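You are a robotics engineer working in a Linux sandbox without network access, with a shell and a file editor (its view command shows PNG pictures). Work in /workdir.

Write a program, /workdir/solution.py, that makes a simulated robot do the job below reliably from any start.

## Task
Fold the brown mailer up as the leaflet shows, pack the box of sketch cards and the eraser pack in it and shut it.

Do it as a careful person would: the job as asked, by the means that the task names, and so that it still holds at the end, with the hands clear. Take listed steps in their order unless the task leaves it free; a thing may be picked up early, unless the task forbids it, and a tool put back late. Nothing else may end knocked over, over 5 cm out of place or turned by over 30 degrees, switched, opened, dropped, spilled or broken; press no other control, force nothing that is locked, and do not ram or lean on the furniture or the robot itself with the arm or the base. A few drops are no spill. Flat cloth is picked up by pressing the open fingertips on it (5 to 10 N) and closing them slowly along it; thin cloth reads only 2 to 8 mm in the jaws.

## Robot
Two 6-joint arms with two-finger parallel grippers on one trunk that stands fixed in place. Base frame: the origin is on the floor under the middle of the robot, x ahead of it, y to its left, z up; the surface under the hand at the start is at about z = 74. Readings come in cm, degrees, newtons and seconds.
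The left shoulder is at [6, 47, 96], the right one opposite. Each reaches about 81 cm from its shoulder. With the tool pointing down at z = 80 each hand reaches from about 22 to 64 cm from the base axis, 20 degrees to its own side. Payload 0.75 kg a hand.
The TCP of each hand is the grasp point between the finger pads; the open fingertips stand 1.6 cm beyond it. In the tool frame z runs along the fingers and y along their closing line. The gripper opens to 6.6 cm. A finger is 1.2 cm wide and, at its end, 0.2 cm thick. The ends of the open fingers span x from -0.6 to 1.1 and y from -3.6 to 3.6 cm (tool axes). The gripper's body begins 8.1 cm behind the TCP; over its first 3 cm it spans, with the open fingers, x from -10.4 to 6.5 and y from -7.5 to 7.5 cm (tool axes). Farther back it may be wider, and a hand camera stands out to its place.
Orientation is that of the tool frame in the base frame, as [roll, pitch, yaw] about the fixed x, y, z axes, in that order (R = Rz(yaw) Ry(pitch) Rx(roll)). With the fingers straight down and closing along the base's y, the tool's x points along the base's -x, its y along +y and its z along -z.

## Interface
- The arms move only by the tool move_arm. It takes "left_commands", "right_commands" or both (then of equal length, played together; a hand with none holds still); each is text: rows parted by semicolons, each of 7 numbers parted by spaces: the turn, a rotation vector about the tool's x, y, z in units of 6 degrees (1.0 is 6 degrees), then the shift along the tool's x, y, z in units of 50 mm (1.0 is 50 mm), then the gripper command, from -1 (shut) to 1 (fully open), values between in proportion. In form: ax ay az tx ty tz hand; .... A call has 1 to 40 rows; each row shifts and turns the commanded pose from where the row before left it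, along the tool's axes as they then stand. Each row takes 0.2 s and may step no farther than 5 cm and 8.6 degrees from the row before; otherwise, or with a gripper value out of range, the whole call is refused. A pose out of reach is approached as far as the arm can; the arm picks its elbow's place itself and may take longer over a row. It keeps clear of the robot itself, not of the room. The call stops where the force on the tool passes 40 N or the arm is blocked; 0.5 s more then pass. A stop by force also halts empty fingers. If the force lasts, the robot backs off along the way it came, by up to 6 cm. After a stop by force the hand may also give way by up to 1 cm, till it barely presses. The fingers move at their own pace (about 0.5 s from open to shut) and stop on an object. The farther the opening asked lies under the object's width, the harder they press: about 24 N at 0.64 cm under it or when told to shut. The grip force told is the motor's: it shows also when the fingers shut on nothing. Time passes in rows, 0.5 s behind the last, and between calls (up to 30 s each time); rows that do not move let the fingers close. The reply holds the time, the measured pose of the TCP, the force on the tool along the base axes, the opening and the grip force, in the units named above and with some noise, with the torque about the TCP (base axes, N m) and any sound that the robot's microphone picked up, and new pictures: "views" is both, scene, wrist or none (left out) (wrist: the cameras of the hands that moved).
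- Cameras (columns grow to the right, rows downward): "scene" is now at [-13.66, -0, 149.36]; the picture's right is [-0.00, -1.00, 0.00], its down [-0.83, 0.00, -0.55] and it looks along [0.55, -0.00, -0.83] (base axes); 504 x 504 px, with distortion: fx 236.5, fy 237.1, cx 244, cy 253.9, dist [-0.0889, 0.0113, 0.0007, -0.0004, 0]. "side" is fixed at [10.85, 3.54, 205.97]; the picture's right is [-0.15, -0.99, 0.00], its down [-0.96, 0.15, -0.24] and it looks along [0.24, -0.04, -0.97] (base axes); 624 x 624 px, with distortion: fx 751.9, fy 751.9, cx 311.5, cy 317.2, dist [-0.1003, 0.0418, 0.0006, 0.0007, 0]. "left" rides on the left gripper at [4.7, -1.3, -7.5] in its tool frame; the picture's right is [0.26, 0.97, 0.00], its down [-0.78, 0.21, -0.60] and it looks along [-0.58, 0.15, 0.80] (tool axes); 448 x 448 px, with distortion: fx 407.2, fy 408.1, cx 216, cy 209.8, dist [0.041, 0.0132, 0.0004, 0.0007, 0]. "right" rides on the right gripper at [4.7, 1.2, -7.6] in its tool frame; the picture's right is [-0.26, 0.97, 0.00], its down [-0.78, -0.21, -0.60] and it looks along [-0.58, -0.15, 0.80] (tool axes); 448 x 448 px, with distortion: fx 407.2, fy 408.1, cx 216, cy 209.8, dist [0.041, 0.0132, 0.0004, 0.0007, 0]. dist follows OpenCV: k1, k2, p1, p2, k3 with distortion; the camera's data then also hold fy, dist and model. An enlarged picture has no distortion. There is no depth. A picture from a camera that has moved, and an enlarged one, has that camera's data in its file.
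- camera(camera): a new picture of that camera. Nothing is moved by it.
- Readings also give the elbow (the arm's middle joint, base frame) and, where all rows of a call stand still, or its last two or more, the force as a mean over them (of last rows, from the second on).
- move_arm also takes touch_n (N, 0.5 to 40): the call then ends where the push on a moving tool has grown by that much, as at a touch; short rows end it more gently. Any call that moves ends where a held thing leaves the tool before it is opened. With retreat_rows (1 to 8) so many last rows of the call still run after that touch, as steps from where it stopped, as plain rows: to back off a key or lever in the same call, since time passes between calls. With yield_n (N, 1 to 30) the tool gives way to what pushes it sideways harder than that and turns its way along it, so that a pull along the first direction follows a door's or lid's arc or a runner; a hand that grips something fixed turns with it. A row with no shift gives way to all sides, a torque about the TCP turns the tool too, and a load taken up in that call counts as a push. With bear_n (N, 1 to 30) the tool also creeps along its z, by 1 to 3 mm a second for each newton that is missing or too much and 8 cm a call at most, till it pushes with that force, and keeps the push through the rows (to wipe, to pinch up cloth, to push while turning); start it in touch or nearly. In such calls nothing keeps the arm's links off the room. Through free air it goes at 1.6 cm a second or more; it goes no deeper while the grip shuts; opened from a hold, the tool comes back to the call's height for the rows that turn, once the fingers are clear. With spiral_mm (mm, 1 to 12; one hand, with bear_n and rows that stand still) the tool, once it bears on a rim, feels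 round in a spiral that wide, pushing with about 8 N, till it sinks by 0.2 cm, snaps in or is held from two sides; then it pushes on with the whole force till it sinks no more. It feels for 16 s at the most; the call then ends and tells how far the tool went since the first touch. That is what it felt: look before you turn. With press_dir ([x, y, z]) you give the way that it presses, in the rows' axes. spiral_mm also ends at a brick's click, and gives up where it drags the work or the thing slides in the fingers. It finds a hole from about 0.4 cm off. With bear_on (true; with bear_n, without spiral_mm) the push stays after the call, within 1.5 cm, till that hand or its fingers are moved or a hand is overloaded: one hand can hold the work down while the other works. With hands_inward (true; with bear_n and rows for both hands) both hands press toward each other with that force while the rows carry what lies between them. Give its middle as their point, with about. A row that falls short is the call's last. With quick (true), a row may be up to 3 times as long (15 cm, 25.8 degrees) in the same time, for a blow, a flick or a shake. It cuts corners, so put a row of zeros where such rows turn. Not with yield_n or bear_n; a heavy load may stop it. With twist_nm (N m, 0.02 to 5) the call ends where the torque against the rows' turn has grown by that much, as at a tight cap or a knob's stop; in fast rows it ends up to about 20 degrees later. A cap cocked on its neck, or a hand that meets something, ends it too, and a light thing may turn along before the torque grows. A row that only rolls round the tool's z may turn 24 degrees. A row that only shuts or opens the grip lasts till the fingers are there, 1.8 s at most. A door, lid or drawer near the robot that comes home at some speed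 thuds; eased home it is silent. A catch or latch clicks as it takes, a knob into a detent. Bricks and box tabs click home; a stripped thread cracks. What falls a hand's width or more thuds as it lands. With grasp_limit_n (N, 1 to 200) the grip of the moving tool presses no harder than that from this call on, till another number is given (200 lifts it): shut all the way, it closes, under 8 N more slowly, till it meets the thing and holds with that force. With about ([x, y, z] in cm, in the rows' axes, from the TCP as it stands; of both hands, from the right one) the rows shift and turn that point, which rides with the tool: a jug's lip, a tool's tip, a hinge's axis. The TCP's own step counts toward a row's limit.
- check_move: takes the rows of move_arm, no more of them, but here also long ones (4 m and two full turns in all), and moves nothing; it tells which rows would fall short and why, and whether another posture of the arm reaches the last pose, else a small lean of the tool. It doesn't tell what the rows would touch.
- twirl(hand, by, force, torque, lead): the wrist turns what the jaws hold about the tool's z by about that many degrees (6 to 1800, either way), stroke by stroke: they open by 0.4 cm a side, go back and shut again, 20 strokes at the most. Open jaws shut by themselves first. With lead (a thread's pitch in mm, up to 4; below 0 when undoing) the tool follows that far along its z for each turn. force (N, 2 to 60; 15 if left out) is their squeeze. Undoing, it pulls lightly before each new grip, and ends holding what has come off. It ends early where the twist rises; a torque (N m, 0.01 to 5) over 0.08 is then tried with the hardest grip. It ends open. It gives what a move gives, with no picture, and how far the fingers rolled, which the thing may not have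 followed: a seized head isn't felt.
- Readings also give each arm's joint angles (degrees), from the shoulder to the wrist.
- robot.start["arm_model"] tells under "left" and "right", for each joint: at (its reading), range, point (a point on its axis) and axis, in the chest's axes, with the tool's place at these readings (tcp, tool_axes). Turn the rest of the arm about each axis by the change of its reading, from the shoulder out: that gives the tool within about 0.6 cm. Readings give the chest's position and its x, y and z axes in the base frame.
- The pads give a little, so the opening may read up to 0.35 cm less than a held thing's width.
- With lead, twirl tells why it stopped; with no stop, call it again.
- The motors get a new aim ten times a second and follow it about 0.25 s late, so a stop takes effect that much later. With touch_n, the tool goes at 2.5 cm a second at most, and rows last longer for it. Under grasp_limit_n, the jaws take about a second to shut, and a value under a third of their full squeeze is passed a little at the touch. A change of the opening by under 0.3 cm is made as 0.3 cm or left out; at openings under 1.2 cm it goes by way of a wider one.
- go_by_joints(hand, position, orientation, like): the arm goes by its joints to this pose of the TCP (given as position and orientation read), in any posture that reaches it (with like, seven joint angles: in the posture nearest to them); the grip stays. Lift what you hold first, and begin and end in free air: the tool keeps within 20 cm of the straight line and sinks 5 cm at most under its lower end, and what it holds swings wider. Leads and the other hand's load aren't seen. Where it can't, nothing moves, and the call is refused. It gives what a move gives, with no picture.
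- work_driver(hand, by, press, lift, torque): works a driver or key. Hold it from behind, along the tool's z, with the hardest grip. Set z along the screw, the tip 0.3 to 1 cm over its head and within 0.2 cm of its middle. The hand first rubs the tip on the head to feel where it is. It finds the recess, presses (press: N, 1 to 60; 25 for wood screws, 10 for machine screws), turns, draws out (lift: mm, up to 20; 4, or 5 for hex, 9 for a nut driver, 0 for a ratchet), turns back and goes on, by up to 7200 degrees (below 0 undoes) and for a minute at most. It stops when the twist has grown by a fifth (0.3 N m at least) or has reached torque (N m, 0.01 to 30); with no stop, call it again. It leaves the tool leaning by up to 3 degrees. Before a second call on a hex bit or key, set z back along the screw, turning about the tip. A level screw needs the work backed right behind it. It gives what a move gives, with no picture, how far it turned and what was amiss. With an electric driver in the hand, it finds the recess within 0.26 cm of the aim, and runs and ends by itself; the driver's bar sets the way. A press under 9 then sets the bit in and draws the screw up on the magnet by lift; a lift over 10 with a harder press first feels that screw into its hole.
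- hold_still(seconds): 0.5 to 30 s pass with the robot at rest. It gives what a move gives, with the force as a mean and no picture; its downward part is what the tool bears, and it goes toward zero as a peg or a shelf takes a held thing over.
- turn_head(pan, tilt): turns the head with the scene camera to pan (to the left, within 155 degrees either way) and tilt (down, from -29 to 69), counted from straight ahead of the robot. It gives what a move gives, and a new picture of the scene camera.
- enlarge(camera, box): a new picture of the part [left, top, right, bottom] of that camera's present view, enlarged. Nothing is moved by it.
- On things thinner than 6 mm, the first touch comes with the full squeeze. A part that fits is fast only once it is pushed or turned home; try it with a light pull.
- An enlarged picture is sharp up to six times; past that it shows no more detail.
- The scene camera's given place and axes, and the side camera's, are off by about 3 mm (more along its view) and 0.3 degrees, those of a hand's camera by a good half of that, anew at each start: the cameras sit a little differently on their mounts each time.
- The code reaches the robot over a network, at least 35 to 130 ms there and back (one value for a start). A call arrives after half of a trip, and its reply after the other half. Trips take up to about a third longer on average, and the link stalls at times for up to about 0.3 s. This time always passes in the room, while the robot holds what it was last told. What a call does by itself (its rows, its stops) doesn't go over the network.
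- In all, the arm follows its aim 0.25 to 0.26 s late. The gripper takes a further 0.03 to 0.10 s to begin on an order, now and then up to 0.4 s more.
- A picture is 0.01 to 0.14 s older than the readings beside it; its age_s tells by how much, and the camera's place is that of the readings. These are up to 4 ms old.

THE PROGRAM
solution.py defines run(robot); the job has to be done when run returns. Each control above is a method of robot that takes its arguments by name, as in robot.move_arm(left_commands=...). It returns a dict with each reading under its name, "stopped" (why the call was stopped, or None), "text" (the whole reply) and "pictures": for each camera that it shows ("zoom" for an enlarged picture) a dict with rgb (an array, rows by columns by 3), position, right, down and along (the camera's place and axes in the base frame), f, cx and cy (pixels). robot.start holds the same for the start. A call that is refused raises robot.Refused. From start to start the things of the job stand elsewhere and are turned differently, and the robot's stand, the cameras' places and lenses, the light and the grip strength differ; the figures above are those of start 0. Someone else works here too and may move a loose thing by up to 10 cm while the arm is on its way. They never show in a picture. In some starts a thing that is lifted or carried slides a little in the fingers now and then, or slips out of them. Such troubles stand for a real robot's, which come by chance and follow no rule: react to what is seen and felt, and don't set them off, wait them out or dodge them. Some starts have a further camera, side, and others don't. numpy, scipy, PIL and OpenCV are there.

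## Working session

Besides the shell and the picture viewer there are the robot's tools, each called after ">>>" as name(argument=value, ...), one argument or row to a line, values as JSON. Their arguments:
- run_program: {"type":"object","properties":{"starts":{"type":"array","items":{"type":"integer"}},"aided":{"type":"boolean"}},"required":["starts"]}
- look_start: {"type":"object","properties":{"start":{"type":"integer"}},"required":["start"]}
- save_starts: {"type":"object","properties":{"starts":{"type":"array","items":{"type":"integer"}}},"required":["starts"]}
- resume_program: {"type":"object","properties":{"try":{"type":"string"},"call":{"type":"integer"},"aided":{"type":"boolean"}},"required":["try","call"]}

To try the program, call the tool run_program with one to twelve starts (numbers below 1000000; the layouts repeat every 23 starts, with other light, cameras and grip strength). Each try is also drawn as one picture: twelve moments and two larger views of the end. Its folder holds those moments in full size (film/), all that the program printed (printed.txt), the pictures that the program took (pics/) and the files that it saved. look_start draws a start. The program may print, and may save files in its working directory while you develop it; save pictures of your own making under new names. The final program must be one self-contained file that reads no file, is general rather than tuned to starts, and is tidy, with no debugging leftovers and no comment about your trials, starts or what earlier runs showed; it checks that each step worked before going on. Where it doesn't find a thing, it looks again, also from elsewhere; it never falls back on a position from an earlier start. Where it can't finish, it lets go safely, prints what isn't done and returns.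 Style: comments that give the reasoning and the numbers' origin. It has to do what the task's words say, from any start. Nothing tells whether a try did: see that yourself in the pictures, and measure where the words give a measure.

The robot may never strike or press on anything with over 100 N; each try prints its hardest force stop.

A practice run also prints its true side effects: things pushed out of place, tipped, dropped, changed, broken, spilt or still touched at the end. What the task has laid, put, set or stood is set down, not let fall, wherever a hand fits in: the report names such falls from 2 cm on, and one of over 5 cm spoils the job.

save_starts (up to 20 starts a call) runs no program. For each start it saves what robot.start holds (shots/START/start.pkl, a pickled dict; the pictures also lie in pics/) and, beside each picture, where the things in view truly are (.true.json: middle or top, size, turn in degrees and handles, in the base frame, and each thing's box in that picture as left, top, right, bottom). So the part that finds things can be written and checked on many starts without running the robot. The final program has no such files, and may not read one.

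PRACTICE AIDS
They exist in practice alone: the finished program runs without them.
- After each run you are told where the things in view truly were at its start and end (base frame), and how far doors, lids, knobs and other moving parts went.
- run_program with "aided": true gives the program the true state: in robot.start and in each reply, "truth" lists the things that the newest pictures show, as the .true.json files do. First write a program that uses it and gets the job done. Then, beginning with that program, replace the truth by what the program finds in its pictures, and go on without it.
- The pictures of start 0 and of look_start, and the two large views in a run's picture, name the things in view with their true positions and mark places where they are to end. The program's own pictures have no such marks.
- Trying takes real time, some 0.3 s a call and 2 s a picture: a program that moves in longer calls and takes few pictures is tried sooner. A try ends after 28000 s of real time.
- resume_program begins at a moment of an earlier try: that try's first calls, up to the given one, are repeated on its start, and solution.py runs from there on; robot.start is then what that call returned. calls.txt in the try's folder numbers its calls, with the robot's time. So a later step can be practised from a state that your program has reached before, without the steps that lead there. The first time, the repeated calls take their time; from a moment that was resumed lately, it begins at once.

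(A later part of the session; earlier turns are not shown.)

```bash
cd /workdir; wc -l src/*.py; cat src/a_geom.py src/b_model.py src/c_arm.py
```

```text
   102 src/a_geom.py
    79 src/b_model.py
   269 src/c_arm.py
   222 src/d_vision.py
   217 src/d_w_fit.py
   214 src/e_setup.py
   175 src/f_sight.py
   297 src/g_fold.py
   221 src/h_pack.py
   158 src/i_lid.py
   143 src/j_job.py
    12 src/z_run.py
  2109 total
"""Fold the brown mailer as its leaflet shows, pack the sketch cards and the eraser pack, and shut it.

The program keeps a model of the mailer: its pose on the table and the angle of each crease. Every
motion is worked out from that model, and after every step the model is fitted to a new picture; a
step is repeated till the picture shows it done. The arms and cameras are first calibrated on the
flat blank. Heights, leans and grips of the hands are chosen so that the hand's body, its cameras and
its wrist clear the table and the other panels, within the ranges of the joints.
"""

import contextlib
import re
from functools import partial

import cv2
import numpy as np
from scipy.optimize import least_squares
from scipy.spatial.transform import Rotation

LEFT, RIGHT = 1, -1                     # a side is the sign of y (or v) on it
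SIDES = (LEFT, RIGHT)
NAME = {LEFT: "left", RIGHT: "right"}
X, Y, Z = np.eye(3)
TABLE = 74.0                            # height of the table top
PLATE_X, PLATE_TOP = 18.3, 82.2         # the front edge of the robot's own plate, which the arms stand on


class Trouble(Exception):
    """A step did not work; the text says what is not done."""


# ---------------------------------------------------------------------------
# Geometry (cm and degrees; poses are 4 x 4 matrices)
# ---------------------------------------------------------------------------

def sin(a):
    return np.sin(np.radians(a))


def cos(a):
    return np.cos(np.radians(a))


def norm(v):
    return float(np.linalg.norm(v))


def unit(v):
    return np.asarray(v, float) / norm(v)


def turn(axis, degrees):
    return cv2.Rodrigues(unit(axis) * np.radians(degrees))[0]


def turn_vector(R):
    """The rotation vector of R, in degrees."""
    return np.degrees(Rotation.from_matrix(R).as_rotvec())


def pose(p, R=np.eye(3)):
    T = np.eye(4)
    T[:3, :3], T[:3, 3] = R, p
    return T


def inv(T):
    return pose(-T[:3, :3].T @ T[:3, 3], T[:3, :3].T)


def apply(T, points):
    return np.asarray(points, float) @ T[:3, :3].T + T[:3, 3]


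def about(point, R):
    """The motion that turns by R about a point."""
    return pose(point - R @ np.asarray(point, float), R)


def nudge(x, centre=np.zeros(3)):
    """A shift x[:3] with a turn by the rotation vector x[3:6] about centre."""
    R = cv2.Rodrigues(np.radians(np.asarray(x[3:6], float)))[0]
    return pose(x[:3] + centre - R @ centre, R)


def flat_pose(x, y, z, yaw):
    return pose([x, y, z], turn(Z, yaw))


def yaw_of(T):
    return float(np.degrees(np.arctan2(T[1, 0], T[0, 0])))


def shares(count):
    """The ends of count equal parts of the way from 0 to 1."""
    return (np.arange(count) + 1) / count


def between(A, B, f):
    R = cv2.Rodrigues(np.radians(turn_vector(A[:3, :3].T @ B[:3, :3])) * f)[0]
    return pose(A[:3, 3] + (B[:3, 3] - A[:3, 3]) * f, A[:3, :3] @ R)


# ---------------------------------------------------------------------------
# The mailer. Its frame lies on the table under the middle of the floor:
# u from the front wall to the lid, v to the left, w up. The outline was
# measured in an enlarged picture of the flat blank, to about 0.3 mm.
# ---------------------------------------------------------------------------

CARD = 0.25             # thickness of the board
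HALF_U = 5.9            # middle of the floor to the front and back creases
HALF_V = 9.3            # middle of the floor to the side creases
EAR_V = 9.0             # the ears' creases
WING_V = 8.27           # the lid wings' creases
TUCK_U = 22.65          # the tuck flap's crease
RIM_TOP = 5.6           # height of a finished side wall


class Panel:
    def __init__(self, parent, hinge, axis, outline):
        self.parent = parent
        self.hinge = np.array([*hinge, CARD / 2])
        self.axis = np.array(axis, float)       # positive angles fold the panel in
        self.outline = np.array(outline, float)


def make_panels():
    """Panels by name, each after its parent; those of one side as (name, side)."""
    def both_v(half):
        return half + [(u, -v) for u, v in half[::-1]]

    def both_u(half):
        return half + [(-u, v) for u, v in half[::-1]]

    panels = {
        "floor": Panel(None, (0, 0), Z, both_v([(-HALF_U, HALF_V), (HALF_U, HALF_V)])),
        "front": Panel("floor", (-HALF_U, 0), Y, both_v(
            [(-5.9, 9.0), (-11.2, 9.0), (-11.2, 1.1), (-10.65, 0.95), (-10.25, 0.55), (-10.1, 0.01)])),
        "back": Panel("floor", (HALF_U, 0), -Y, both_v([(5.9, 9.0), (11.2, 9.0)])),
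        "lid": Panel("back", (11.2, 0), -Y, both_v([(11.2, 8.27), (22.65, 8.27)])),
        "tuck": Panel("lid", (22.65, 0), -Y, both_v(
            [(22.65, 7.73), (25.14, 7.73), (25.95, 7.56), (26.67, 7.1), (27.15, 6.4), (27.33, 5.52)])),
    }
    ear = [(6.2, 9.0), (6.2, 14.02), (6.57, 14.42), (9.4, 14.42), (10.8, 11.97), (11.0, 9.0)]
    for s in SIDES:
        for name, parent, crease, outline in (
                ("outer", "floor", HALF_V, both_u([(5.9, 9.3), (6.06, 9.9), (6.06, 14.65)])),
                ("rim", ("outer", s), 14.65, both_u([(5.62, 14.65), (5.62, 15.3)])),
                ("inner", ("rim", s), 15.3, both_u(
                    [(5.62, 15.3), (5.33, 20.35), (4.3, 20.35), (4.05, 20.66), (2.15, 20.66), (1.9, 20.35)])),
                ("front ear", "front", EAR_V, [(-u, v) for u, v in ear]),
                ("back ear", "back", EAR_V, ear),
                ("wing", "lid", WING_V,
                 [(11.45, 8.27), (11.58, 8.9), (11.97, 9.62), (12.64, 10.36), (13.7, 11.18), (14.9, 11.9),
                  (16.3, 12.56), (20.43, 12.56), (22.0, 8.27)])):
            panels[name, s] = Panel(parent, (0, s * crease), s * X, np.array(outline) * [1, s])
    return panels


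PANELS = make_panels()
SLOTS = [np.array([(1.87, 8.43), (4.3, 8.43), (4.3, 8.89), (1.87, 8.89)]) * [a, b]
         for a in (1, -1) for b in (1, -1)]


def panel_frames(angles):
    """For each panel, the motion from where it lies in the flat blank to where it is folded."""
    frames = {}
    for name, panel in PANELS.items():
        frames[name] = np.eye(4) if panel.parent is None else \
            frames[panel.parent] @ about(panel.hinge, turn(panel.axis, angles.get(name, 0.0)))
    return frames


def folded(name, angles, u, v, above=0.0):
    """Where a point of a panel lies when folded; above counts from the middle of the board."""
    return apply(panel_frames(angles)[name], [u, v, CARD / 2 + above])


def lift(outline, w):
    return np.c_[outline, np.full(len(outline), w)]


# ---------------------------------------------------------------------------
# The arms
# ---------------------------------------------------------------------------

TIP = pose([0.25, 0.0, 1.55])   # the middle of the fingertips, in the tool frame
OPEN = 6.6
DOWN = np.diag([-1.0, 1.0, -1.0])
# Measured on the arms: friction leaves each joint so many degrees behind its aim,
# the arm's weight puts it off by so many more, and it gives one radian to so many N m.
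JOINT_LAG = np.array([0.28, 0.66, 0.45, 0.13, 0.12, 0.35])
JOINT_SAG = np.array([0.0, -0.6, 0.1, 0.0, -0.3, 0.0])
JOINT_STIFFNESS = np.array([65, 230, 220, 20, 95, 8])


def aim(side, out=0.0, back=0.0, spin=0.0):
    """A hand's orientation, mirrored for the right hand.

    From fingers down and closing along v, the hand spins about the vertical
    (at -90 the fingers close along u and the hand camera looks inward). Then
    the wrist leans back (to +u) and out (to the hand's own side).
    """
    return turn(X, -side * out) @ turn(Y, back) @ turn(Z, side * spin) @ DOWN


def mirrored(side, T):
    """The pose for either hand that matches the left hand's pose T."""
    return np.diag([1, side, 1, 1]) @ T @ np.diag([1, side, 1, 1])


def shifted(T, by):
    return pose(by) @ T


class Hand:
    """One arm. Its poses are those of the fingertips' middle, where they truly are."""

    def __init__(self, side, start):
        self.side, self.name = side, NAME[side]
        model = start["arm_model"][self.name]
        chest = pose(start["chest position"], np.array(start["chest axes"]).T)
        # The model lists seven joints, of which one has no axis.
        self.real = [k for k, axis in enumerate(model["axis"]) if norm(axis) > 0.5]
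        self.at = np.array(model["at"])[self.real]
        self.limits = np.array(model["range"])[self.real]
        self.points = apply(chest, model["point"])[self.real]
        self.axes = np.array([unit(model["axis"][k]) for k in self.real]) @ chest[:3, :3].T
        tool = Rotation.from_matrix(np.array(model["tool_axes"]).T).as_matrix()
        self.home = chest @ pose(model["tcp"], tool) @ TIP
        self.offsets = np.zeros(6)      # true joint angles minus their readings
        self.mount = np.eye(4)          # the hand camera's true pose in the frame of its given one
        self.opening = start[self.name + "_opening"]
        self.sag = JOINT_SAG.copy()
        self.barred = []                # poses at which the arm could get no farther
        self.read(start)
        self.adopt(self.forward(self.q_read + self.sag))

    def forward(self, q, jacobian=False):
        T, axes, points = np.eye(4), [], []
        for axis, point, angle in zip(self.axes, self.points, q - self.at):
            axes.append(T[:3, :3] @ axis)
            points.append(apply(T, point))
            T = T @ about(point, turn(axis, angle))
        T = T @ self.home
        if not jacobian:
            return T
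        return T, np.vstack([np.cross(axes, T[:3, 3] - np.array(points)).T, np.array(axes).T])

    def inverse(self, goal, q, free=np.ones(6, bool)):
        """The joint angles near q that reach goal, or come closest, with the free joints (damped Newton steps)."""
        # A radian counts as the hand's length; with a joint short, the fingertips' place goes first.
        weight = np.repeat([1, 20 if free.all() else 3], 3)
        for _ in range(60):
            T, J = self.forward(q, True)
            miss = weight * np.r_[goal[:3, 3] - T[:3, 3], np.radians(turn_vector(goal[:3, :3] @ T[:3, :3].T))]
            if norm(miss) < 1e-3:
                break
            J = J * weight[:, None] * free
            step = np.linalg.solve(J.T @ J + (0.02 + norm(miss)) * np.eye(6), J.T @ miss)
            q = q + np.degrees(step) * min(1.0, 0.3 / np.abs(step).max())
        return q

    def posture(self, goal):
        """The joint angles for goal that lie within the joints' ranges, with the wrist bent down."""
        q = self.q_goal + self.offsets
        for f in shares(4):
            q = self.inverse(between(self.goal, goal, f), q)
        if q[4] < 0:
            q = q * [1, 1, 1, 1, -1, 1] + [0, 0, 0, 180, 0, 180]
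        return self.inverse(goal, (q + 180) % 360 - 180)

    def swing(self, goal):
        """Waypoints to goal, on a straight line, that turn the hand the way round that its joints allow."""
        start, first, last = self.goal, self.q_goal + self.offsets, self.posture(goal)
        count = int(np.abs(last - first).max() / 25) + 1
        return [pose(between(start, goal, f)[:3, 3], self.forward(first + (last - first) * f)[:3, :3])
                for f in shares(count)]

    def read(self, reply):
        R = Rotation.from_euler("xyz", reply[self.name + "_orientation"], degrees=True).as_matrix()
        self.reading = pose(reply[self.name + "_position"], R) @ TIP
        # The pose is given more finely than the joint angles.
        self.q_read = self.inverse(self.reading, np.array(reply[self.name + "_joint angles"])[self.real])
        self.width = reply[self.name + "_opening"]
        self.force = np.array(reply[self.name + "_force"])

    def adopt(self, sent):
        """Go on from the present pose; sent is the pose that the robot takes for commanded."""
        self.sent, self.q_goal = sent, self.q_read
        self.way, self.push = np.zeros(6), np.zeros(3)

    @property
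    def now(self):
        return self.forward(self.q_read + self.offsets)

    @property
    def goal(self):
        return self.forward(self.q_goal + self.offsets)

    @property
    def lag(self):
        """From where the fingertips are to where they are meant to be."""
        return self.goal[:3, 3] - self.now[:3, 3]

    def command(self, goal, opening, push):
        """The pose to ask for, so that the fingertips get to goal and push with a force there.

        Each joint is aimed ahead by its friction, its sag and its share of the push.
        """
        q = self.inverse(goal, self.q_goal + self.offsets) - self.offsets
        kept = np.clip(q, self.limits[:, 0] + 3, self.limits[:, 1] - 3)
        if 0 < np.abs(q - kept).max() < 12:         # a little less turn is better than a row that falls short
            q = self.inverse(goal, kept + self.offsets, kept == q) - self.offsets
        self.way = np.clip(self.way + (q - self.q_goal) / 0.1, -1, 1)       # the way each joint last turned
        torques = push @ self.forward(q + self.offsets, True)[1][:3] / 100
        self.q_goal, self.opening, self.push = q, opening, push
        return self.forward(q + self.sag + JOINT_LAG * self.way + np.degrees(torques / JOINT_STIFFNESS))


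def row(A, B, opening):
    """The row of move_arm that takes the fingertips from A to B."""
    step = TIP @ inv(A) @ B @ inv(TIP)
    return [*turn_vector(step[:3, :3]) / 6, *step[:3, 3] / 5, np.clip(2 * opening / OPEN - 1, -1, 1)]


def split(starts, aims):
    """Add aims (for each hand a pose and an opening) in between, as a row may span 5 cm and 8.6 degrees."""
    parted = []
    for ends in aims:
        rows = [row(A, *end) for A, end in zip(starts, ends)]
        parts = 1 + int(max(max(norm(r[:3]) / 1.4, norm(r[3:6]) / 0.97) for r in rows))
        parted += [[(between(A, B, f), opening) for A, (B, opening) in zip(starts, ends)] for f in shares(parts)]
        starts = [B for B, _ in ends]
    return parted


def finger(T, opening, way):
    """The hand's pose that puts one finger, the one on the side of the direction way, at T."""
    return T @ pose([0, -np.sign(T[:3, 1] @ way) * opening / 2, 0])


class Arms:
    """Both arms, moved together."""

    def __init__(self, robot):
        self.robot = robot
        self.hands = {s: Hand(s, robot.start) for s in SIDES}
        self.carrying = None            # the side of a hand that carries a thing
        self.cramped = False            # whether a row has fallen short, at a joint's end or the robot's body
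        self.stopped = set()            # the sides whose commanded poses a stop has changed

    def __getitem__(self, side):
        return self.hands[side]

    def move(self, paths, grip=None, push=None, speed=3.5, rest=0, free=False, **options):
        """Move the hands through their waypoints together, by up to speed cm a row.

        paths gives each moving side a pose or a list of them. grip gives sides the
        opening, and push the force that they are to exert, as one value or one for
        each waypoint; both last till they are changed. After a move that ends free,
        what is left of the miss is taken for sag.
        """
        def listed(value):
            return value if isinstance(value, list) else [value]

        grip, push = grip or {}, push or {}
        sides = [s for s in SIDES if s in paths or s in grip or s in push]
        tracks = {s: [[self[s].goal] + listed(paths.get(s, [])), [self[s].push] + listed(push.get(s, [])),
                      [self[s].opening] + listed(grip.get(s, []))] for s in sides}
        rows = {s: [] for s in sides}
        for k in range(max(2, *(len(p) for s in sides for p in tracks[s])) - 1):
            ends = {s: [p[min(i, len(p) - 1)] for p in tracks[s] for i in (k, k + 1)] for s in sides}
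            # A row takes at most 6 N more push, 2.5 cm of the jaws' way (their own pace) and 6.5 degrees of turn.
            count = max(max(norm(B[:3, 3] - A[:3, 3]) / speed, norm(G - F) / 6, abs(b - a) / 2.5,
                            norm(turn_vector(A[:3, :3].T @ B[:3, :3])) / min(6.5, 8 * speed))
                        for A, B, F, G, a, b in ends.values())
            count = max(1, int(np.ceil(count - 1e-6)))
            for s, (A, B, F, G, a, b) in ends.items():
                rows[s] += [(between(A, B, f), a + (b - a) * f, F + (G - F) * f) for f in shares(count)]
        reply = self.play({s: r + r[-1:] * (rest + free) for s, r in rows.items()}, options)
        for s in sides if free else ():
            self[s].sag = self[s].sag + 0.4 * np.clip(self[s].q_goal - self[s].q_read, -0.6, 0.6)
        return reply

    def play(self, stages, options):
        """Send stages (pose, opening, push) as rows, 40 to a call."""
        sides = list(stages)
        aims = [[(self[s].command(*stage[k]), stage[k][1]) for k, s in enumerate(sides)]
                for stage in zip(*stages.values())]
        for _ in range(60):
            aims = split([self[s].sent for s in sides], aims)
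            batch, commands = aims[:40], {}
            for k, s in enumerate(sides):
                starts = [self[s].sent] + [r[k][0] for r in batch]
                commands[NAME[s] + "_commands"] = "; ".join(
                    " ".join("%.5f" % n for n in row(A, *r[k])) for A, r in zip(starts, batch))
            try:
                reply = self.robot.move_arm(**commands, **options)
            except self.robot.Refused as refusal:
                for s in sides:
                    self[s].adopt(self[s].sent)
                raise Trouble("a move was refused: %s" % refusal)
            for hand in self.hands.values():
                hand.read(reply)
            why = reply["stopped"] or ""
            # Card that springs off a finger ends the call as a lost load does; the rows go on from there.
            sprung = re.match(r"stopped in row (\d+).*left the tool", why)
            for k, s in enumerate(sides):
                self[s].sent = self[s].reading if why else batch[-1][k][0]
            short = [text for key, text in reply.items() if key.startswith(("left hand", "right hand"))]
            self.stopped.update(SIDES if why or short else ())
            self.cramped |= bool(short)
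            if short or why and (self.carrying or not sprung):
                for s in sides:
                    self[s].adopt(self[s].reading)
                    self[s].barred += [self[s].now] if short else []
                raise Trouble("a move was cut short: %s" % (why or short[0]))
            for s in set(SIDES) - set(sides) if sprung else ():
                self.renew_hold(s)
            aims = aims[int(sprung.group(1)) - 1 if sprung else 40:]
            if not aims:
                return reply
        raise Trouble("a move was stopped again and again")

    def renew_hold(self, side):
        """A stop may also take the push off a hand that stands still; a firm one shows above the joints' friction."""
        hand, push = self[side], self[side].push
        if norm(push) > 10 and -hand.force @ unit(push) < 0.5 * norm(push):
            hand.sent = hand.reading
            self.play({side: [(hand.goal, hand.opening, f * push) for f in shares(3)]}, {})

    def settle(self, *sides):
        """A stop leaves the commanded poses up to 1 cm from where they are noted; this puts it right, in free air.

        A move by the joints, however short, ends with the pose that is read as the commanded one.
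        """
        for s in sorted(self.stopped.intersection(sides)):
            hand, like = self[s], np.zeros(7)
            T, like[hand.real] = hand.forward(hand.q_read + hand.sag) @ inv(TIP), hand.q_read
            angles = Rotation.from_matrix(T[:3, :3]).as_euler("xyz", degrees=True)
            try:
                hand.read(self.robot.go_by_joints(hand=hand.name, position=T[:3, 3].tolist(),
                                                  orientation=angles.tolist(), like=like.tolist()))
            except self.robot.Refused:
                hand.adopt(T @ TIP)         # the next best guess: the command lies above the reading by the sag
            else:
                hand.adopt(hand.reading)
                self.stopped.discard(s)
```

```bash
cd /workdir; cat src/e_setup.py src/g_fold.py
```

```text
# ---------------------------------------------------------------------------
# Getting about, and calibrating on the flat blank
# ---------------------------------------------------------------------------

HEAD = 0                # stands for the scene camera, as a side does for a hand's camera
ENOUGH_EDGE = 80        # points on the blank's edge that make a view worth using: some 28 cm of it


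class Setup:
    """What is known of the robot and the mailer, and the motions that all steps share."""

    def __init__(self, robot):
        self.robot = robot
        self.arms = Arms(robot)
        self.M = None                   # the mailer's pose
        self.angles = {name: 0.0 for name in PANELS if name != "floor"}     # its creases' angles
        self.latched = set()            # the sides whose walls were felt to be home
        self.head_fix = np.eye(4)       # the scene camera's true pose in the frame of its given one
        self.palettes = {}              # by camera

    def place(self, side, u, v, w, R):
        """A hand pose in the mailer's frame; v counts toward the given side."""
        return self.M @ pose([u, side * v, w], R)

    def along(self, side, u, v, w):
        """A vector in the mailer's frame; v counts toward the given side."""
        return self.M[:3, :3] @ [u, side * v, w]

    def parked(self, side):
        """Here a hand hides nothing of the work from the scene camera."""
        return pose([32, side * 27, 104], aim(side, 10, 0, -60))

    def park(self, *sides):
        self.arms.move({s: self.arms[s].swing(self.parked(s)) for s in sides or SIDES})

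    def leave(self, ways, **options):
        """Go by some waypoints to the parking places, without turning the hands further."""
        self.arms.move({s: way + [pose(self.parked(s)[:3, 3], way[-1][:3, :3])] for s, way in ways.items()}, **options)

    def come(self, ways, opening):
        """Turn each hand at its parking place, then go through its waypoints, which lie in free air."""
        self.arms.settle(*ways)
        turns = {s: self.arms[s].swing(pose(self.parked(s)[:3, 3], ways[s][0][:3, :3])) for s in ways}
        count = max(map(len, turns.values()))
        self.arms.move({s: turns[s] + turns[s][-1:] * (count - len(turns[s])) + ways[s] for s in ways},
                       grip={s: opening for s in ways}, free=True)
        self.expect_at(*ways)
        self.expect_unmoved()

    def expect_at(self, *sides, within=1.0):
        """In free air a hand ends within 4 mm of its goal; one that is much farther off has met something."""
        for s in sides:
            if norm(self.arms[s].lag) > within:
                raise Trouble("the %s hand did not get where it was meant to" % NAME[s])

    def pinch(self, *sides):
        """Shut the fingers on a panel."""
        self.arms.move({}, grip={s: 0 for s in sides}, rest=2)
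        self.expect_card(*sides)

    def expect_card(self, *sides):
        """The board reads a little thinner than it is, or thicker while it lies askew; empty fingers read 0."""
        if not all(0.1 < self.arms[s].width < 1.0 for s in sides):
            raise Trouble("a hand has no hold of the board")

    def hold(self, side, T, opening=0.0, force=14):
        """Hold the mailer down with the fingertips at T; the friction of 14 N outweighs what folding takes."""
        self.come({side: [shifted(T, 9 * Z), shifted(T, 1.2 * Z)]}, opening)
        self.arms.move({side: [T, T]}, push={side: [0 * Z, -force * Z]}, speed=0.6)
        self.expect_at(side)

    def hold_rim(self, side, u, v):
        """Hold the box down on a side wall; the fingers come in from outside, past the wing."""
        T = self.place(side, u, v, RIM_TOP, aim(side, 20, -3, 90))
        self.come({side: [shifted(T, self.along(side, 0, 4, 6)), shifted(T, self.along(side, 0, 1, 1))]}, 0)
        self.arms.move({side: [shifted(T, 0.6 * Z), T, T]}, push={side: [0 * Z, 0 * Z, -15 * Z]}, speed=0.5)
        self.expect_at(side)

    def unhold(self, side):
        T = self.arms[side].goal
        self.leave({side: [T, shifted(T, 1.2 * Z), shifted(T, 8 * Z - 3 * T[:3, 2])]}, push={side: 0 * Z})

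    def withdraw(self):
        """After a mishap: stop pushing, let go, back out and park; a hand that holds the mailer down goes last."""
        if self.arms.carrying:
            with contextlib.suppress(Trouble):
                self.lower_load()
        for s in sorted(SIDES, key=lambda s: norm(self.arms[s].push)):
            hand = self.arms[s]
            if norm(hand.now[:3, 3] - self.parked(s)[:3, 3]) < 3:
                continue
            T, loose = hand.now, min(OPEN, hand.width + 1)
            out = T @ pose(-6 * Z)
            up = shifted(out, max(0, TABLE + 20 - out[2, 3]) * Z)       # over the open lid
            for way, grip in (([T, T], [hand.opening, loose]), (out, loose), (up, loose)):
                with contextlib.suppress(Trouble):
                    self.arms.move({s: way}, grip={s: grip}, push={s: 0 * Z}, speed=1.2, grasp_limit_n=200)
            with contextlib.suppress(Trouble):
                self.leave({s: [hand.goal]})
        self.park()
        self.arms.settle(*SIDES)

    def lower_load(self):
        """Lower a carried thing till it rests on something, unless it has left the fingers."""
        hand, self.arms.carrying = self.arms[self.arms.carrying], None
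        while hand.width > 3 and hand.lag[2] > -0.5 and hand.goal[2, 3] > TABLE + 0.7:
            self.arms.move({hand.side: shifted(hand.goal, -0.6 * Z)}, rest=1)

    def zoom(self, points, margin):
        """An enlarged scene picture of some points, with a margin in cm round them."""
        px = self.head.project(np.reshape(points, (-1, 3)))
        low, high = px.min(0), px.max(0)
        half = (high - low).max() / 2 + margin * self.head.f[0] / 92        # the work is some 92 cm from the camera
        half = np.clip(half, self.head.size / 12, self.head.size / 2)       # more than six times shows no more
        x, y = np.clip((low + high) / 2, half, self.head.size - half)
        box = [int(round(n)) for n in (x - half, y - half, x + half, y + half)]
        view = View(self.robot.enlarge(camera="scene", box=box)["pictures"]["zoom"])
        view.pose = view.given @ self.head_fix
        return view

    def overview(self):
        """A picture of all the table that the hands can reach."""
        return self.zoom([47, 0, TABLE], 56)

    def hand_view(self, side, reply=None):
        """The picture of a hand's camera from a reply, or a new one, with the camera's true pose."""
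        hand = self.arms[side]
        reply = reply or self.robot.camera(camera=hand.name)
        view = View(reply["pictures"][hand.name])
        view.q, view.on_hand = hand.q_read, inv(hand.reading) @ view.given
        view.pose = hand.now @ view.on_hand @ hand.mount
        return view

    def find_blank(self):
        """Clear the view and seek the flat blank's outline; where it is not seen, turn the head and look wider."""
        self.arms.move({s: shifted(self.arms[s].now, max(0, TABLE + 26 - self.arms[s].now[2, 3]) * Z) for s in SIDES},
                       grip={s: OPEN for s in SIDES})
        self.park()
        for tilt, margin in ((54, 42), (62, 56), (44, 56)):
            self.head = View(self.robot.turn_head(pan=0, tilt=tilt)["pictures"]["scene"])
            view = self.zoom([42, 0, TABLE], margin)
            card = from_above(view, Palette(view).card(view))
            self.M, score = seek(card, [outline for _, outline in OUTLINES], range(-90, 91, 3))
            if score > 0.6:
                return
        raise Trouble("the flat mailer was not found")

    def measure_blank(self):
        """Refine the flat blank's pose in a scene picture; returns the view and the edges found in it."""
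        view = self.zoom(apply(self.M, [7, 0, 0]), 25)
        P, px, n = blank_edges(view, self.M, slide=15)
        if len(P) > ENOUGH_EDGE:
            fit = least_squares(lambda x: ((view.project(apply(moved(self.M, x), P)) - px) * n).sum(1), np.zeros(3),
                                loss="cauchy")
            self.M = moved(self.M, fit.x)
        return view, (P, px, n)

    def hand_shots(self, side):
        """Views of the blank, with its edges in them, from six postures that differ as much as the work's will."""
        shots = []
        for u, v, height, out, back, spin in (
                (2, 9, 21, 8, -5, 25), (4, 6, 15, 32, -12, -25), (1, 5, 22, 5, 0, -55),
                (0, 6, 12, 15, -22, -95), (-2, 8, 17, 20, 8, -140), (2, 9, 14, 5, 20, -100)):
            R = aim(side, out, back, spin)
            look = R @ [-0.58, 0, 0.8]          # the camera's axis; it sits 4.7 beside and 9.1 behind the fingertips
            target = self.M[:3, 3] + [u, side * v, 0]
            target[1] = side * max(side * target[1], 3)
            tip = target + look * (height + 8) / look[2] - R @ [4.7, 0, -9.1]
            tip[:2] = np.clip(tip[0], 26, 44), side * np.clip(side * tip[1], 0, 20)     # short of the easel
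            view = self.hand_view(side, self.arms.move({side: pose(tip, R)}, free=True, views="wrist"))
            edges = blank_edges(view, self.M, slide=70)         # a hand may truly stand 10 degrees off its reading
            if len(edges[0]) > ENOUGH_EDGE:
                shots.append((view, edges))
        self.park(side)
        return shots

    def calibrate(self):
        """Find the arms' joint offsets and the cameras' true poses from their views of the flat blank.

        The readings alone put the fingertips up to 2 cm off; after this, hands and cameras agree to about 2 mm.
        """
        for _ in range(3):
            self.find_blank()
            self.measure_blank()
            before, shots = self.M, {s: self.hand_shots(s) for s in SIDES}
            view, edges = self.measure_blank()
            shots[HEAD] = [(view, edges)]
            unmoved = len(edges[0]) > ENOUGH_EDGE and norm(self.M - before) < 0.2
            if unmoved and min(len(shots[s]) for s in SIDES) >= 3:
                break
        else:
            raise Trouble("the cameras got no steady view of the flat mailer")
        # The unknowns: the blank's pose, the scene camera's, and for each arm six offsets and its camera's pose.
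        part = {HEAD: slice(3, 9), LEFT: slice(9, 21), RIGHT: slice(21, 33)}
        # How far off each unknown is likely to be: the cameras as specified, the wrist's joints by some degrees.
        spread = np.r_[.3, .3, .6, .3, .3, .3, np.tile([1, .3, .3, 3, 3, 3, .15, .15, .4, .2, .2, .2], 2)]

        def misses(x):
            out = [x[3:] / spread]
            for s, views in shots.items():
                y = x[part[s]]
                for view, (P, px, n) in views:
                    camera = view.given if s == HEAD else self.arms[s].forward(view.q + y[:6]) @ view.on_hand
                    seen = view.pixels(apply(inv(camera @ nudge(y[-6:])) @ moved(self.M, x), P[::2]))
                    out.append(0.3 * ((seen - px[::2]) * n[::2]).sum(1))        # neighbours share their errors
            return np.concatenate(out)

        x = least_squares(misses, least_squares(misses, np.zeros(33), max_nfev=12).x, loss="soft_l1", max_nfev=12).x
        self.M, self.head_fix = moved(self.M, x), nudge(x[part[HEAD]])
        for s in SIDES:
            self.arms[s].offsets, self.arms[s].mount = x[part[s]][:6], nudge(x[part[s]][6:])
        self.palettes = {s: Palette(max(views, key=lambda shot: len(shot[1][0]))[0]) for s, views in shots.items()}


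# ---------------------------------------------------------------------------
# Folding the tray. A crease springs back to about 0.6 of the angle at which it
# was held for 12 s, so whatever is to stay upright is first bent far beyond.
# Poses are worked out for the left side and mirrored for the right.
# ---------------------------------------------------------------------------

SET_TIME = 14           # seconds for which a crease is held
END = {"front": -1, "back": 1}      # the sign of u at each of these walls


def blend(x, table):
    """Interpolate the rows of a table by its first column."""
    table = np.array(table, float)
    return [np.interp(x, table[:, 0], column) for column in table[:, 1:].T]


def steps(a, b, size=10):
    """Angles from a to b, so close that the straight lines between them keep within 1 mm of a crease's arc."""
    return list(np.linspace(a, b, int(np.ceil(abs(b - a) / size)) + 1))


def edgewise(end, swivel):
    """A hand that pinches a flat panel from its left edge; the wrist swivels toward the given end."""
    return turn(Z, -end * swivel) @ np.array([[end, 0, 0], [0, 0, -1], [0, end, 0]])


class Fold(Sight):
    """The steps that make a tray of the blank. Each ends by noting the angles that it expects."""

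    def locked(self, side):
        return side in self.latched and self.angles["outer", side] > 80

    def drag(self, goal):
        """Slide the mailer to the pose goal, with a hand pressed on each side of it."""
        def spot(s):
            if self.locked(s):
                return pose([-2.5, s * 9.0, RIM_TOP], aim(s, 24, -5, 90))
            if self.angles["outer", s] > 12:
                return pose([-1.7, s * 4.5, CARD], aim(s, 22, -8, 90))
            return pose([4 if self.angles["back"] < 10 else 0, s * 13, CARD], aim(s, 18, 0, 0))     # under its middle

        track = [between(self.M, goal, f) for f in (0, 0.25, 0.5, 0.75, 1)]
        # Over the flat blank the hands need not turn with it.
        ways = {s: [M @ spot(s) if self.angles["front"] > 30 else pose((M @ spot(s))[:3, 3], spot(s)[:3, :3])
                    for M in track] for s in SIDES}
        above = {s: self.along(s, 0, 3 * self.locked(s), 8) for s in SIDES}
        self.come({s: [shifted(ways[s][0], above[s]), shifted(ways[s][0], above[s] / 8)] for s in SIDES}, 0)
        self.arms.move({s: ways[s][:1] * 2 for s in SIDES}, push={s: [0 * Z, -7 * Z] for s in SIDES}, speed=0.5)
        ends = {s: ways[s][-1][:3, 3] - self.arms[s].lag for s in SIDES}
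        self.arms.move({s: ways[s][1:] for s in SIDES}, speed=0.8)
        for _ in range(2):          # friction holds the soft arms back
            miss = {s: np.clip(ends[s] - self.arms[s].now[:3, 3], -1.5, 1.5) * [1, 1, 0] for s in SIDES}
            if max(map(norm, miss.values())) > 0.3:
                self.arms.move({s: shifted(self.arms[s].goal, miss[s]) for s in SIDES}, speed=0.3)
        slack = {s: shifted(self.arms[s].goal, -self.arms[s].lag * [1, 1, 0]) for s in SIDES}
        self.leave({s: [T, T, shifted(T, above[s] / 8), shifted(T, above[s])] for s, T in slack.items()},
                   push={s: [-7 * Z, 0 * Z] for s in SIDES})
        self.M = goal

    def pry_ear(self, side, name):
        """Raise a flat ear by the friction of a fingertip on its cut edge.

        Nothing gets under board that lies flat. Bent by 44 degrees, the ear's end stays about 1.4 cm up.
        """
        opening, force, top, outward = 4.2, 3.5, 44, self.along(side, 0, 1, 0)

        def at(angle, beyond=0.0):
            tip = apply(about([0, EAR_V, CARD / 2], turn(X, angle)), [END[name] * 8.0, 14.42 + beyond, 0.0])
            return finger(self.place(side, *tip, aim(side, 10 - 0.57 * angle, 0, 0)), opening, outward)

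        self.hold(-side, self.place(-side, END[name] * 8.3, 6, CARD, aim(-side, 25, 0, -90)), 3.0)
        self.come({side: [shifted(at(0, 0.6), 8 * Z), shifted(at(0, 0.6), Z)]}, opening)
        self.arms.move({side: [at(0, 0.6), at(0, 0.6), at(0), at(0)]}, speed=0.3,
                       push={side: [0 * Z, -2 * Z, -2 * Z, -force * outward]})
        angles = steps(0, top, 4)
        self.arms.move({side: [at(a) for a in angles]}, speed=0.25,
                       push={side: [self.along(side, 0, -force * cos(a), -force * sin(a)) for a in angles]})
        self.arms.move({side: [at(top), at(top, 1.0)]}, push={side: 0 * Z}, speed=0.5)
        self.leave({side: [shifted(at(top, 1.5), 6 * Z)]})
        self.unhold(-side)

    def raise_wall(self, side, name):
        """Get a finger under the ear that is pried up, pinch it, and swing the front or back wall up by it."""
        end, ear, first, peak = END[name], (name + " ear", LEFT), max(0, self.angles[name]), 135
        grasp = [3.7, 1.6]              # the fingertips' distance from the wall's crease and from the ear's

        def bend(wall):
            """The ear's angle that keeps the hand above the table."""
            return np.interp(wall, (30, 60, 90, 150), (29, 17, 2, -28))

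        @noted(self, lambda wall: {name: wall, (ear[0], side): bend(wall)})
        def at(wall):
            F = panel_frames({name: wall, ear: bend(wall)})[ear]
            tip = [end * (HALF_U + grasp[0]), EAR_V + grasp[1], CARD / 2]
            return self.M @ mirrored(side, F @ pose(tip, edgewise(end, 36)))

        @noted(self, lambda wall, angle, *more: {name: max(wall, first), (ear[0], side): angle})
        def scoop(wall, angle, u, depth, opening, under=0.0):
            """The lower finger under the ear. It rises on its way in: pushed along the table, it would jam."""
            tip = folded(ear, {name: max(wall, first), ear: angle}, end * u, EAR_V + depth, -CARD / 2 - under)
            tip[2] = max(tip[2], np.interp(depth, (4.6, 6.3), (0.6, 0.4)))
            return finger(pose(apply(self.M, tip * [1, side, 1]), at(taken)[:3, :3]), opening, -Z)

        def load(wall):
            """What the wall's crease resists with."""
            return 2.5 * self.along(side, -end * sin(wall), 0, cos(wall))

        taken = max(30, first)
        # The other hand holds the floor down, leaning away from the wall's swing, near the end of its reach.
        v, R = (0, aim(-side, 0, -30, 0)) if name == "back" else (1, aim(-side, 0, -17, 180))
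        self.hold(-side, self.place(-side, -1, v + side * self.lane / 4, CARD, R), OPEN)
        start = scoop(0, 0, 8.4, 6.3, 3.5, 0.5)
        self.come({side: [shifted(start, 8 * Z), shifted(start, 0.8 * Z)]}, 3.5)
        self.arms.move({side: [start, scoop(0, 0, 8.4, 4.6, 3.5, 0.5), scoop(0, 20, 8.5, 4.3, 3.5, 0.3),
                               scoop(0, 36, 8.7, 4.0, 3.5, 0.1), scoop(0, 38, 9.6, 1.6, 3.5, 0.1),
                               scoop(4, 36, 9.6, 1.6, 2.2), scoop(16, 33, 9.6, 1.6, 1.5),
                               scoop(30, 30, 9.6, 1.6, 1.3), at(taken)]},
                       grip={side: [3.5] * 5 + [2.2, 1.5, 1.3, 0]},
                       push={side: [0 * Z] * 5 + [load(0), load(taken)]}, speed=0.4, rest=2)
        self.expect_card(side)
        for a, b in ((taken, max(taken, 55)), (max(taken, 55), 90)):
            self.arms.move({side: [at(w) for w in steps(a, b)]}, push={side: [load(w) for w in steps(a, b)]}, speed=0.6)
            # The ear slips in the fingers while it lines up with them.
            u, v, w = apply(inv(self.M), self.arms[side].now[:3, 3]) * [end, side, 1] - [HALF_U, EAR_V, CARD / 2]
            grasp[:] = u * cos(b) + w * sin(b), v / cos(bend(b))
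        self.expect_card(side)
        self.arms.move({side: at(90)}, push={side: -3 * Z})     # from here on this hand keeps the floor down itself
        self.unhold(-side)
        self.arms.move({side: [at(w) for w in steps(90, peak)]}, speed=0.6)
        self.robot.hold_still(seconds=5)
        self.arms.move({side: [at(w) for w in steps(peak, 75)]}, speed=0.6)
        self.arms.move({side: [at(75)] * 2}, push={side: 0 * Z}, grip={side: [0, 3.5]}, rest=1)
        self.leave({side: [at(75) @ pose(-8 * Z)]})
        self.angles[name], self.angles[ear[0], side] = 72, 0

    def set_wall(self, name, goal):
        """Slide the mailer to goal by a raised wall's ears, then bend the wall so far over that it stays upright."""
        end, ear, first, peak = END[name], (name + " ear", LEFT), self.angles[name], 161
        bent, least = {s: self.angles[ear[0], s] for s in SIDES}, np.interp(first, (60, 90), (15, -10))

        def bend(side, wall):
            """The ears turn back as the wall goes down, which keeps the wrists above the table."""
            return np.interp(wall, (min(first, 95), 120, 160), (np.clip(bent[side], least, 15), -26, -44))

        @noted(self, lambda side, wall: {name: wall, **{(ear[0], s): bend(s, wall) for s in SIDES}})
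        def at(side, wall):
            F = panel_frames({name: wall, ear: bend(side, wall)})[ear]
            return self.M @ mirrored(side, F @ pose([end * (HALF_U + 3.7), EAR_V + 1.3, CARD / 2], edgewise(end, 33)))

        def swing(a, b):
            self.arms.move({s: [at(s, w) for w in steps(a, b)] for s in SIDES}, speed=0.6,
                           push={s: [-np.interp(w, (85, 110, 150), (0, 3, 6)) * Z for w in steps(a, b)] for s in SIDES})

        self.come({s: [shifted(at(s, first) @ pose(-7 * Z), 5 * Z), at(s, first) @ pose(-6 * Z)] for s in SIDES}, 3.8)
        self.arms.move({s: at(s, first) for s in SIDES}, speed=1.2)
        self.pinch(*SIDES)
        start, ways = self.M, []
        for f in shares(4):
            self.M = between(start, goal, f)
            ways.append({s: at(s, first) for s in SIDES})
        self.arms.move({s: [way[s] for way in ways] for s in SIDES}, speed=0.7)
        swing(first, peak)
        self.robot.hold_still(seconds=SET_TIME)
        swing(peak, 92)
        self.arms.move({}, grip={s: 3.5 for s in SIDES}, push={s: 0 * Z for s in SIDES}, rest=2)
        self.leave({s: [at(s, 92) @ pose(-7 * Z)] for s in SIDES})
        self.angles.update({name: 91, **{(ear[0], s): -15 for s in SIDES}})

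    def hold_floor(self, side):
        """Hold the tray down from inside, leaning out of the other hand's way."""
        self.hold(side, self.place(side, -1.7, 3.2, CARD, aim(side, 22, -8, 90)))

    def fold_ear(self, side, name):
        """Sweep an ear round with one finger and pinch it flat against its wall; it springs back to a right angle."""
        end, ear, wall = END[name], (name + " ear", LEFT), self.angles[name]

        def gap(bend):
            """The opening that keeps the other finger just outside the wall."""
            return np.interp(bend, (90, 120, 150), (4.4, 3.6, 2.3))

        @noted(self, lambda bend: {(ear[0], side): max(bend, 0)})
        def at(bend):
            height, radius, lean = blend(bend, ((60, 1.5, 4.0, 45), (140, 2.9, 2.8, 59 if name == "back" else 45)))
            tip = folded(ear, {name: wall, ear: bend}, end * (HALF_U + height), EAR_V + radius, -CARD)
            back = np.interp(bend, (0, 60), (12, 0)) if name == "front" else 0      # away from the robot's plate
            R = turn(Y, end * (90 - wall) + back) @ aim(LEFT, lean, 0, -90)
            return self.M @ mirrored(side, finger(pose(tip, R), gap(bend), -end * X))

        def sweep(a, b):
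            bends = steps(a, b, 15)
            self.arms.move({side: [at(b) for b in bends]}, grip={side: [gap(b) for b in bends]}, speed=0.8)

        first = min(self.angles[ear[0], side], 60) - 25
        wide = shifted(at(first), self.along(side, 0.3 + 1.6 * end, 0, 0))      # well behind the ear's far end
        self.come({side: [shifted(wide @ pose(-6 * Z), 5 * Z), wide @ pose(-5 * Z)]}, gap(0))
        self.arms.move({side: wide}, speed=1)
        self.expect_at(side, within=1.2)
        sweep(first, 90)
        self.expect_at(side, within=1.8)
        sweep(90, 150)
        self.expect_at(side, within=1.5)
        self.arms.move({}, grip={side: 0}, rest=3)
        sweep(150, 75)
        self.leave({side: [at(75) @ pose(-9 * Z)]})
        self.angles[ear[0], side] = 92

    def lift_side(self, side):
        """Bend a side wall up, so that it stays well clear of the table.

        The other hand tilts the blank by its front wall, to let a finger in under the edge.
        """
        other, opening, top = -side, 3.5, 85

        @noted(self, lambda angle, *more: {("outer", side): angle})
        def at(angle, beyond=0.0):
            radius, lean = blend(angle, ((0, 9.9, 42), (40, 8.8, 40), (85, 8.5, 25)))
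            tip = [-3.2, HALF_V + (radius + beyond) * cos(angle), max(0.4, radius * sin(angle))]
            return finger(self.place(side, *tip, aim(side, lean, 0, 0)), opening, -Z)

        wall = self.place(other, -HALF_U - 2.7 * cos(self.angles["front"]), 2.5, 2.8, aim(other, 10, 0, 90))
        tilted = shifted(about(wall[:3, 3], turn(self.along(side, side, 0, 0), 3)) @ wall, 1.5 * Z)
        self.come({other: [shifted(wall, 8 * Z), shifted(wall, 3.5 * Z)],
                   side: [shifted(at(0, 2.6), 8 * Z), shifted(at(0, 2.6), 2 * Z)]}, opening)
        self.arms.move({other: wall, side: at(0, 2.6)}, speed=1)
        self.pinch(other)
        self.arms.move({other: tilted}, speed=0.4)
        self.arms.move({side: at(0)}, speed=0.5)
        self.arms.move({side: [at(10), at(20)], other: wall}, push={other: [0 * Z, -6 * Z]}, speed=0.5)
        self.arms.move({side: [at(a) for a in steps(20, top)]}, speed=0.8)
        self.arms.move({side: [at(a) for a in steps(top, 30)] + [at(30) @ pose(-5 * Z)]}, speed=1.5)
        self.arms.move({}, grip={other: opening}, push={other: 0 * Z}, rest=1)
        self.leave({s: [shifted(self.arms[s].goal, 8 * Z)] for s in SIDES})
        self.angles["outer", side] = 37

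    def roll_side(self, side):
        """Stand a side wall up, roll its inner half over the ears and pinch it till its tabs click in.

        The upper finger leads the inner wall round; from half way the lower one holds the outer wall upright.
        """
        def creases(wall, roll, side=LEFT):
            rim = np.interp(roll, (0, 20, 113, 180), (0, 11, 99, 95))       # the rim's crease gives first
            return {("outer", side): wall, ("rim", side): rim, ("inner", side): roll - rim}

        def touch(wall, roll):
            """Half way the finger leads nearer to the crease, so that the lower one passes 2 cm outside the rim."""
            radius = np.interp(roll, (20, 35, 87, 113), (4.1, 3.5, 3.5, 4.1))
            return folded(("inner", LEFT), creases(wall, roll), -2.4, 15.3 + radius, -CARD)

        @noted(self, lambda wall, roll, *more: creases(wall, roll, side))
        def at(wall, roll, lean, twist, opening):
            T = pose(touch(wall, roll), aim(LEFT, lean, 0, twist - 180))
            return self.M @ mirrored(side, finger(T, opening, Z - Y))

        def rocked(lean):
            return self.place(side, -2.4, 8.97, 1.3, aim(side, lean, 0, 180))

        first = min(self.angles["outer", side], 60) - 12
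        bent = min(self.angles["rim", side] + self.angles["inner", side], 62)
        # Each waypoint: the wall's angle, the inner wall's roll, the hand's lean and twist, and the opening.
        # Under a straight wall the fingers begin side by side, to keep the hand's body off the table;
        # one that is bent already is met farther in, and gives by some 25 degrees more.
        rising = ((first, 0, 50, 85, 1.3), (first + 20, 15, 48, 75, 1.3), (90, 20, 36, 40, OPEN)) if bent < 20 else \
            ((first, bent, 30, 48, OPEN), (90, bent + 25, 30, 24, OPEN))
        way, rolling = [(a, *blend(a, rising)) for a in steps(first, 90)], []
        for roll in steps(35, 165, 13):
            _, v, w = touch(90, roll)
            lean = np.clip(np.degrees(np.arctan2(w - 3.2, 9.5 - v)), 0, 30)
            twist = np.interp(lean, (15, 30), (0, 24))
            span = np.interp(roll, (61, 87, 100), (12, 10.2, 9.5)) - v      # to where the lower finger is to be
            rolling.append((90, max(roll, way[-1][1]), lean, twist, min(OPEN, span / cos(lean) / cos(twist))))
        start = at(*way[0])
        self.latched.discard(side)
        self.hold_floor(-side)
        self.come({side: [shifted(start, self.along(side, 0, 5, 8)), shifted(start, self.along(side, 0, 4, 0))]},
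                  way[0][-1])
        for part in (way, rolling[:5], rolling[5:8], rolling[8:]):
            # The lower finger has to rub down the outer wall, against about 7 N.
            self.arms.move({side: [at(*p) for p in part]}, grip={side: [p[-1] for p in part]}, speed=0.6,
                           push={side: [-np.interp(p[1], (90, 135), (0, 7)) * Z for p in part]})
            self.expect_at(side, within=3)
        self.arms.move({side: rocked(-3)}, grip={side: 2.0}, push={side: 0 * Z}, speed=0.4)
        # The tabs drag on the floor on their way to the slots: rocking the pinch with a light lift gets them on.
        for _ in range(3):
            self.arms.move({}, grip={side: 0}, rest=1)
            self.arms.move({side: rocked(5)}, push={side: 2 * Z}, speed=0.25, rest=2)
            if self.arms[side].width < 1.2:         # two walls with an ear between them
                self.latched.add(side)
                break
            self.arms.move({side: rocked(-3)}, grip={side: self.arms[side].width + 0.3}, push={side: 0 * Z}, speed=0.4)
        self.arms.move({side: rocked(-6)}, push={side: -6 * Z}, speed=0.25, rest=2)
        self.arms.move({side: rocked(0)}, grip={side: 1.6}, push={side: 0 * Z}, rest=2)
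        self.arms.move({}, grip={side: 3}, rest=1)
        self.leave({side: [rocked(0) @ pose(-10 * Z)]})
        self.unhold(-side)
        self.angles.update({("outer", side): 89.5, ("rim", side): 84, ("inner", side): 95})
```

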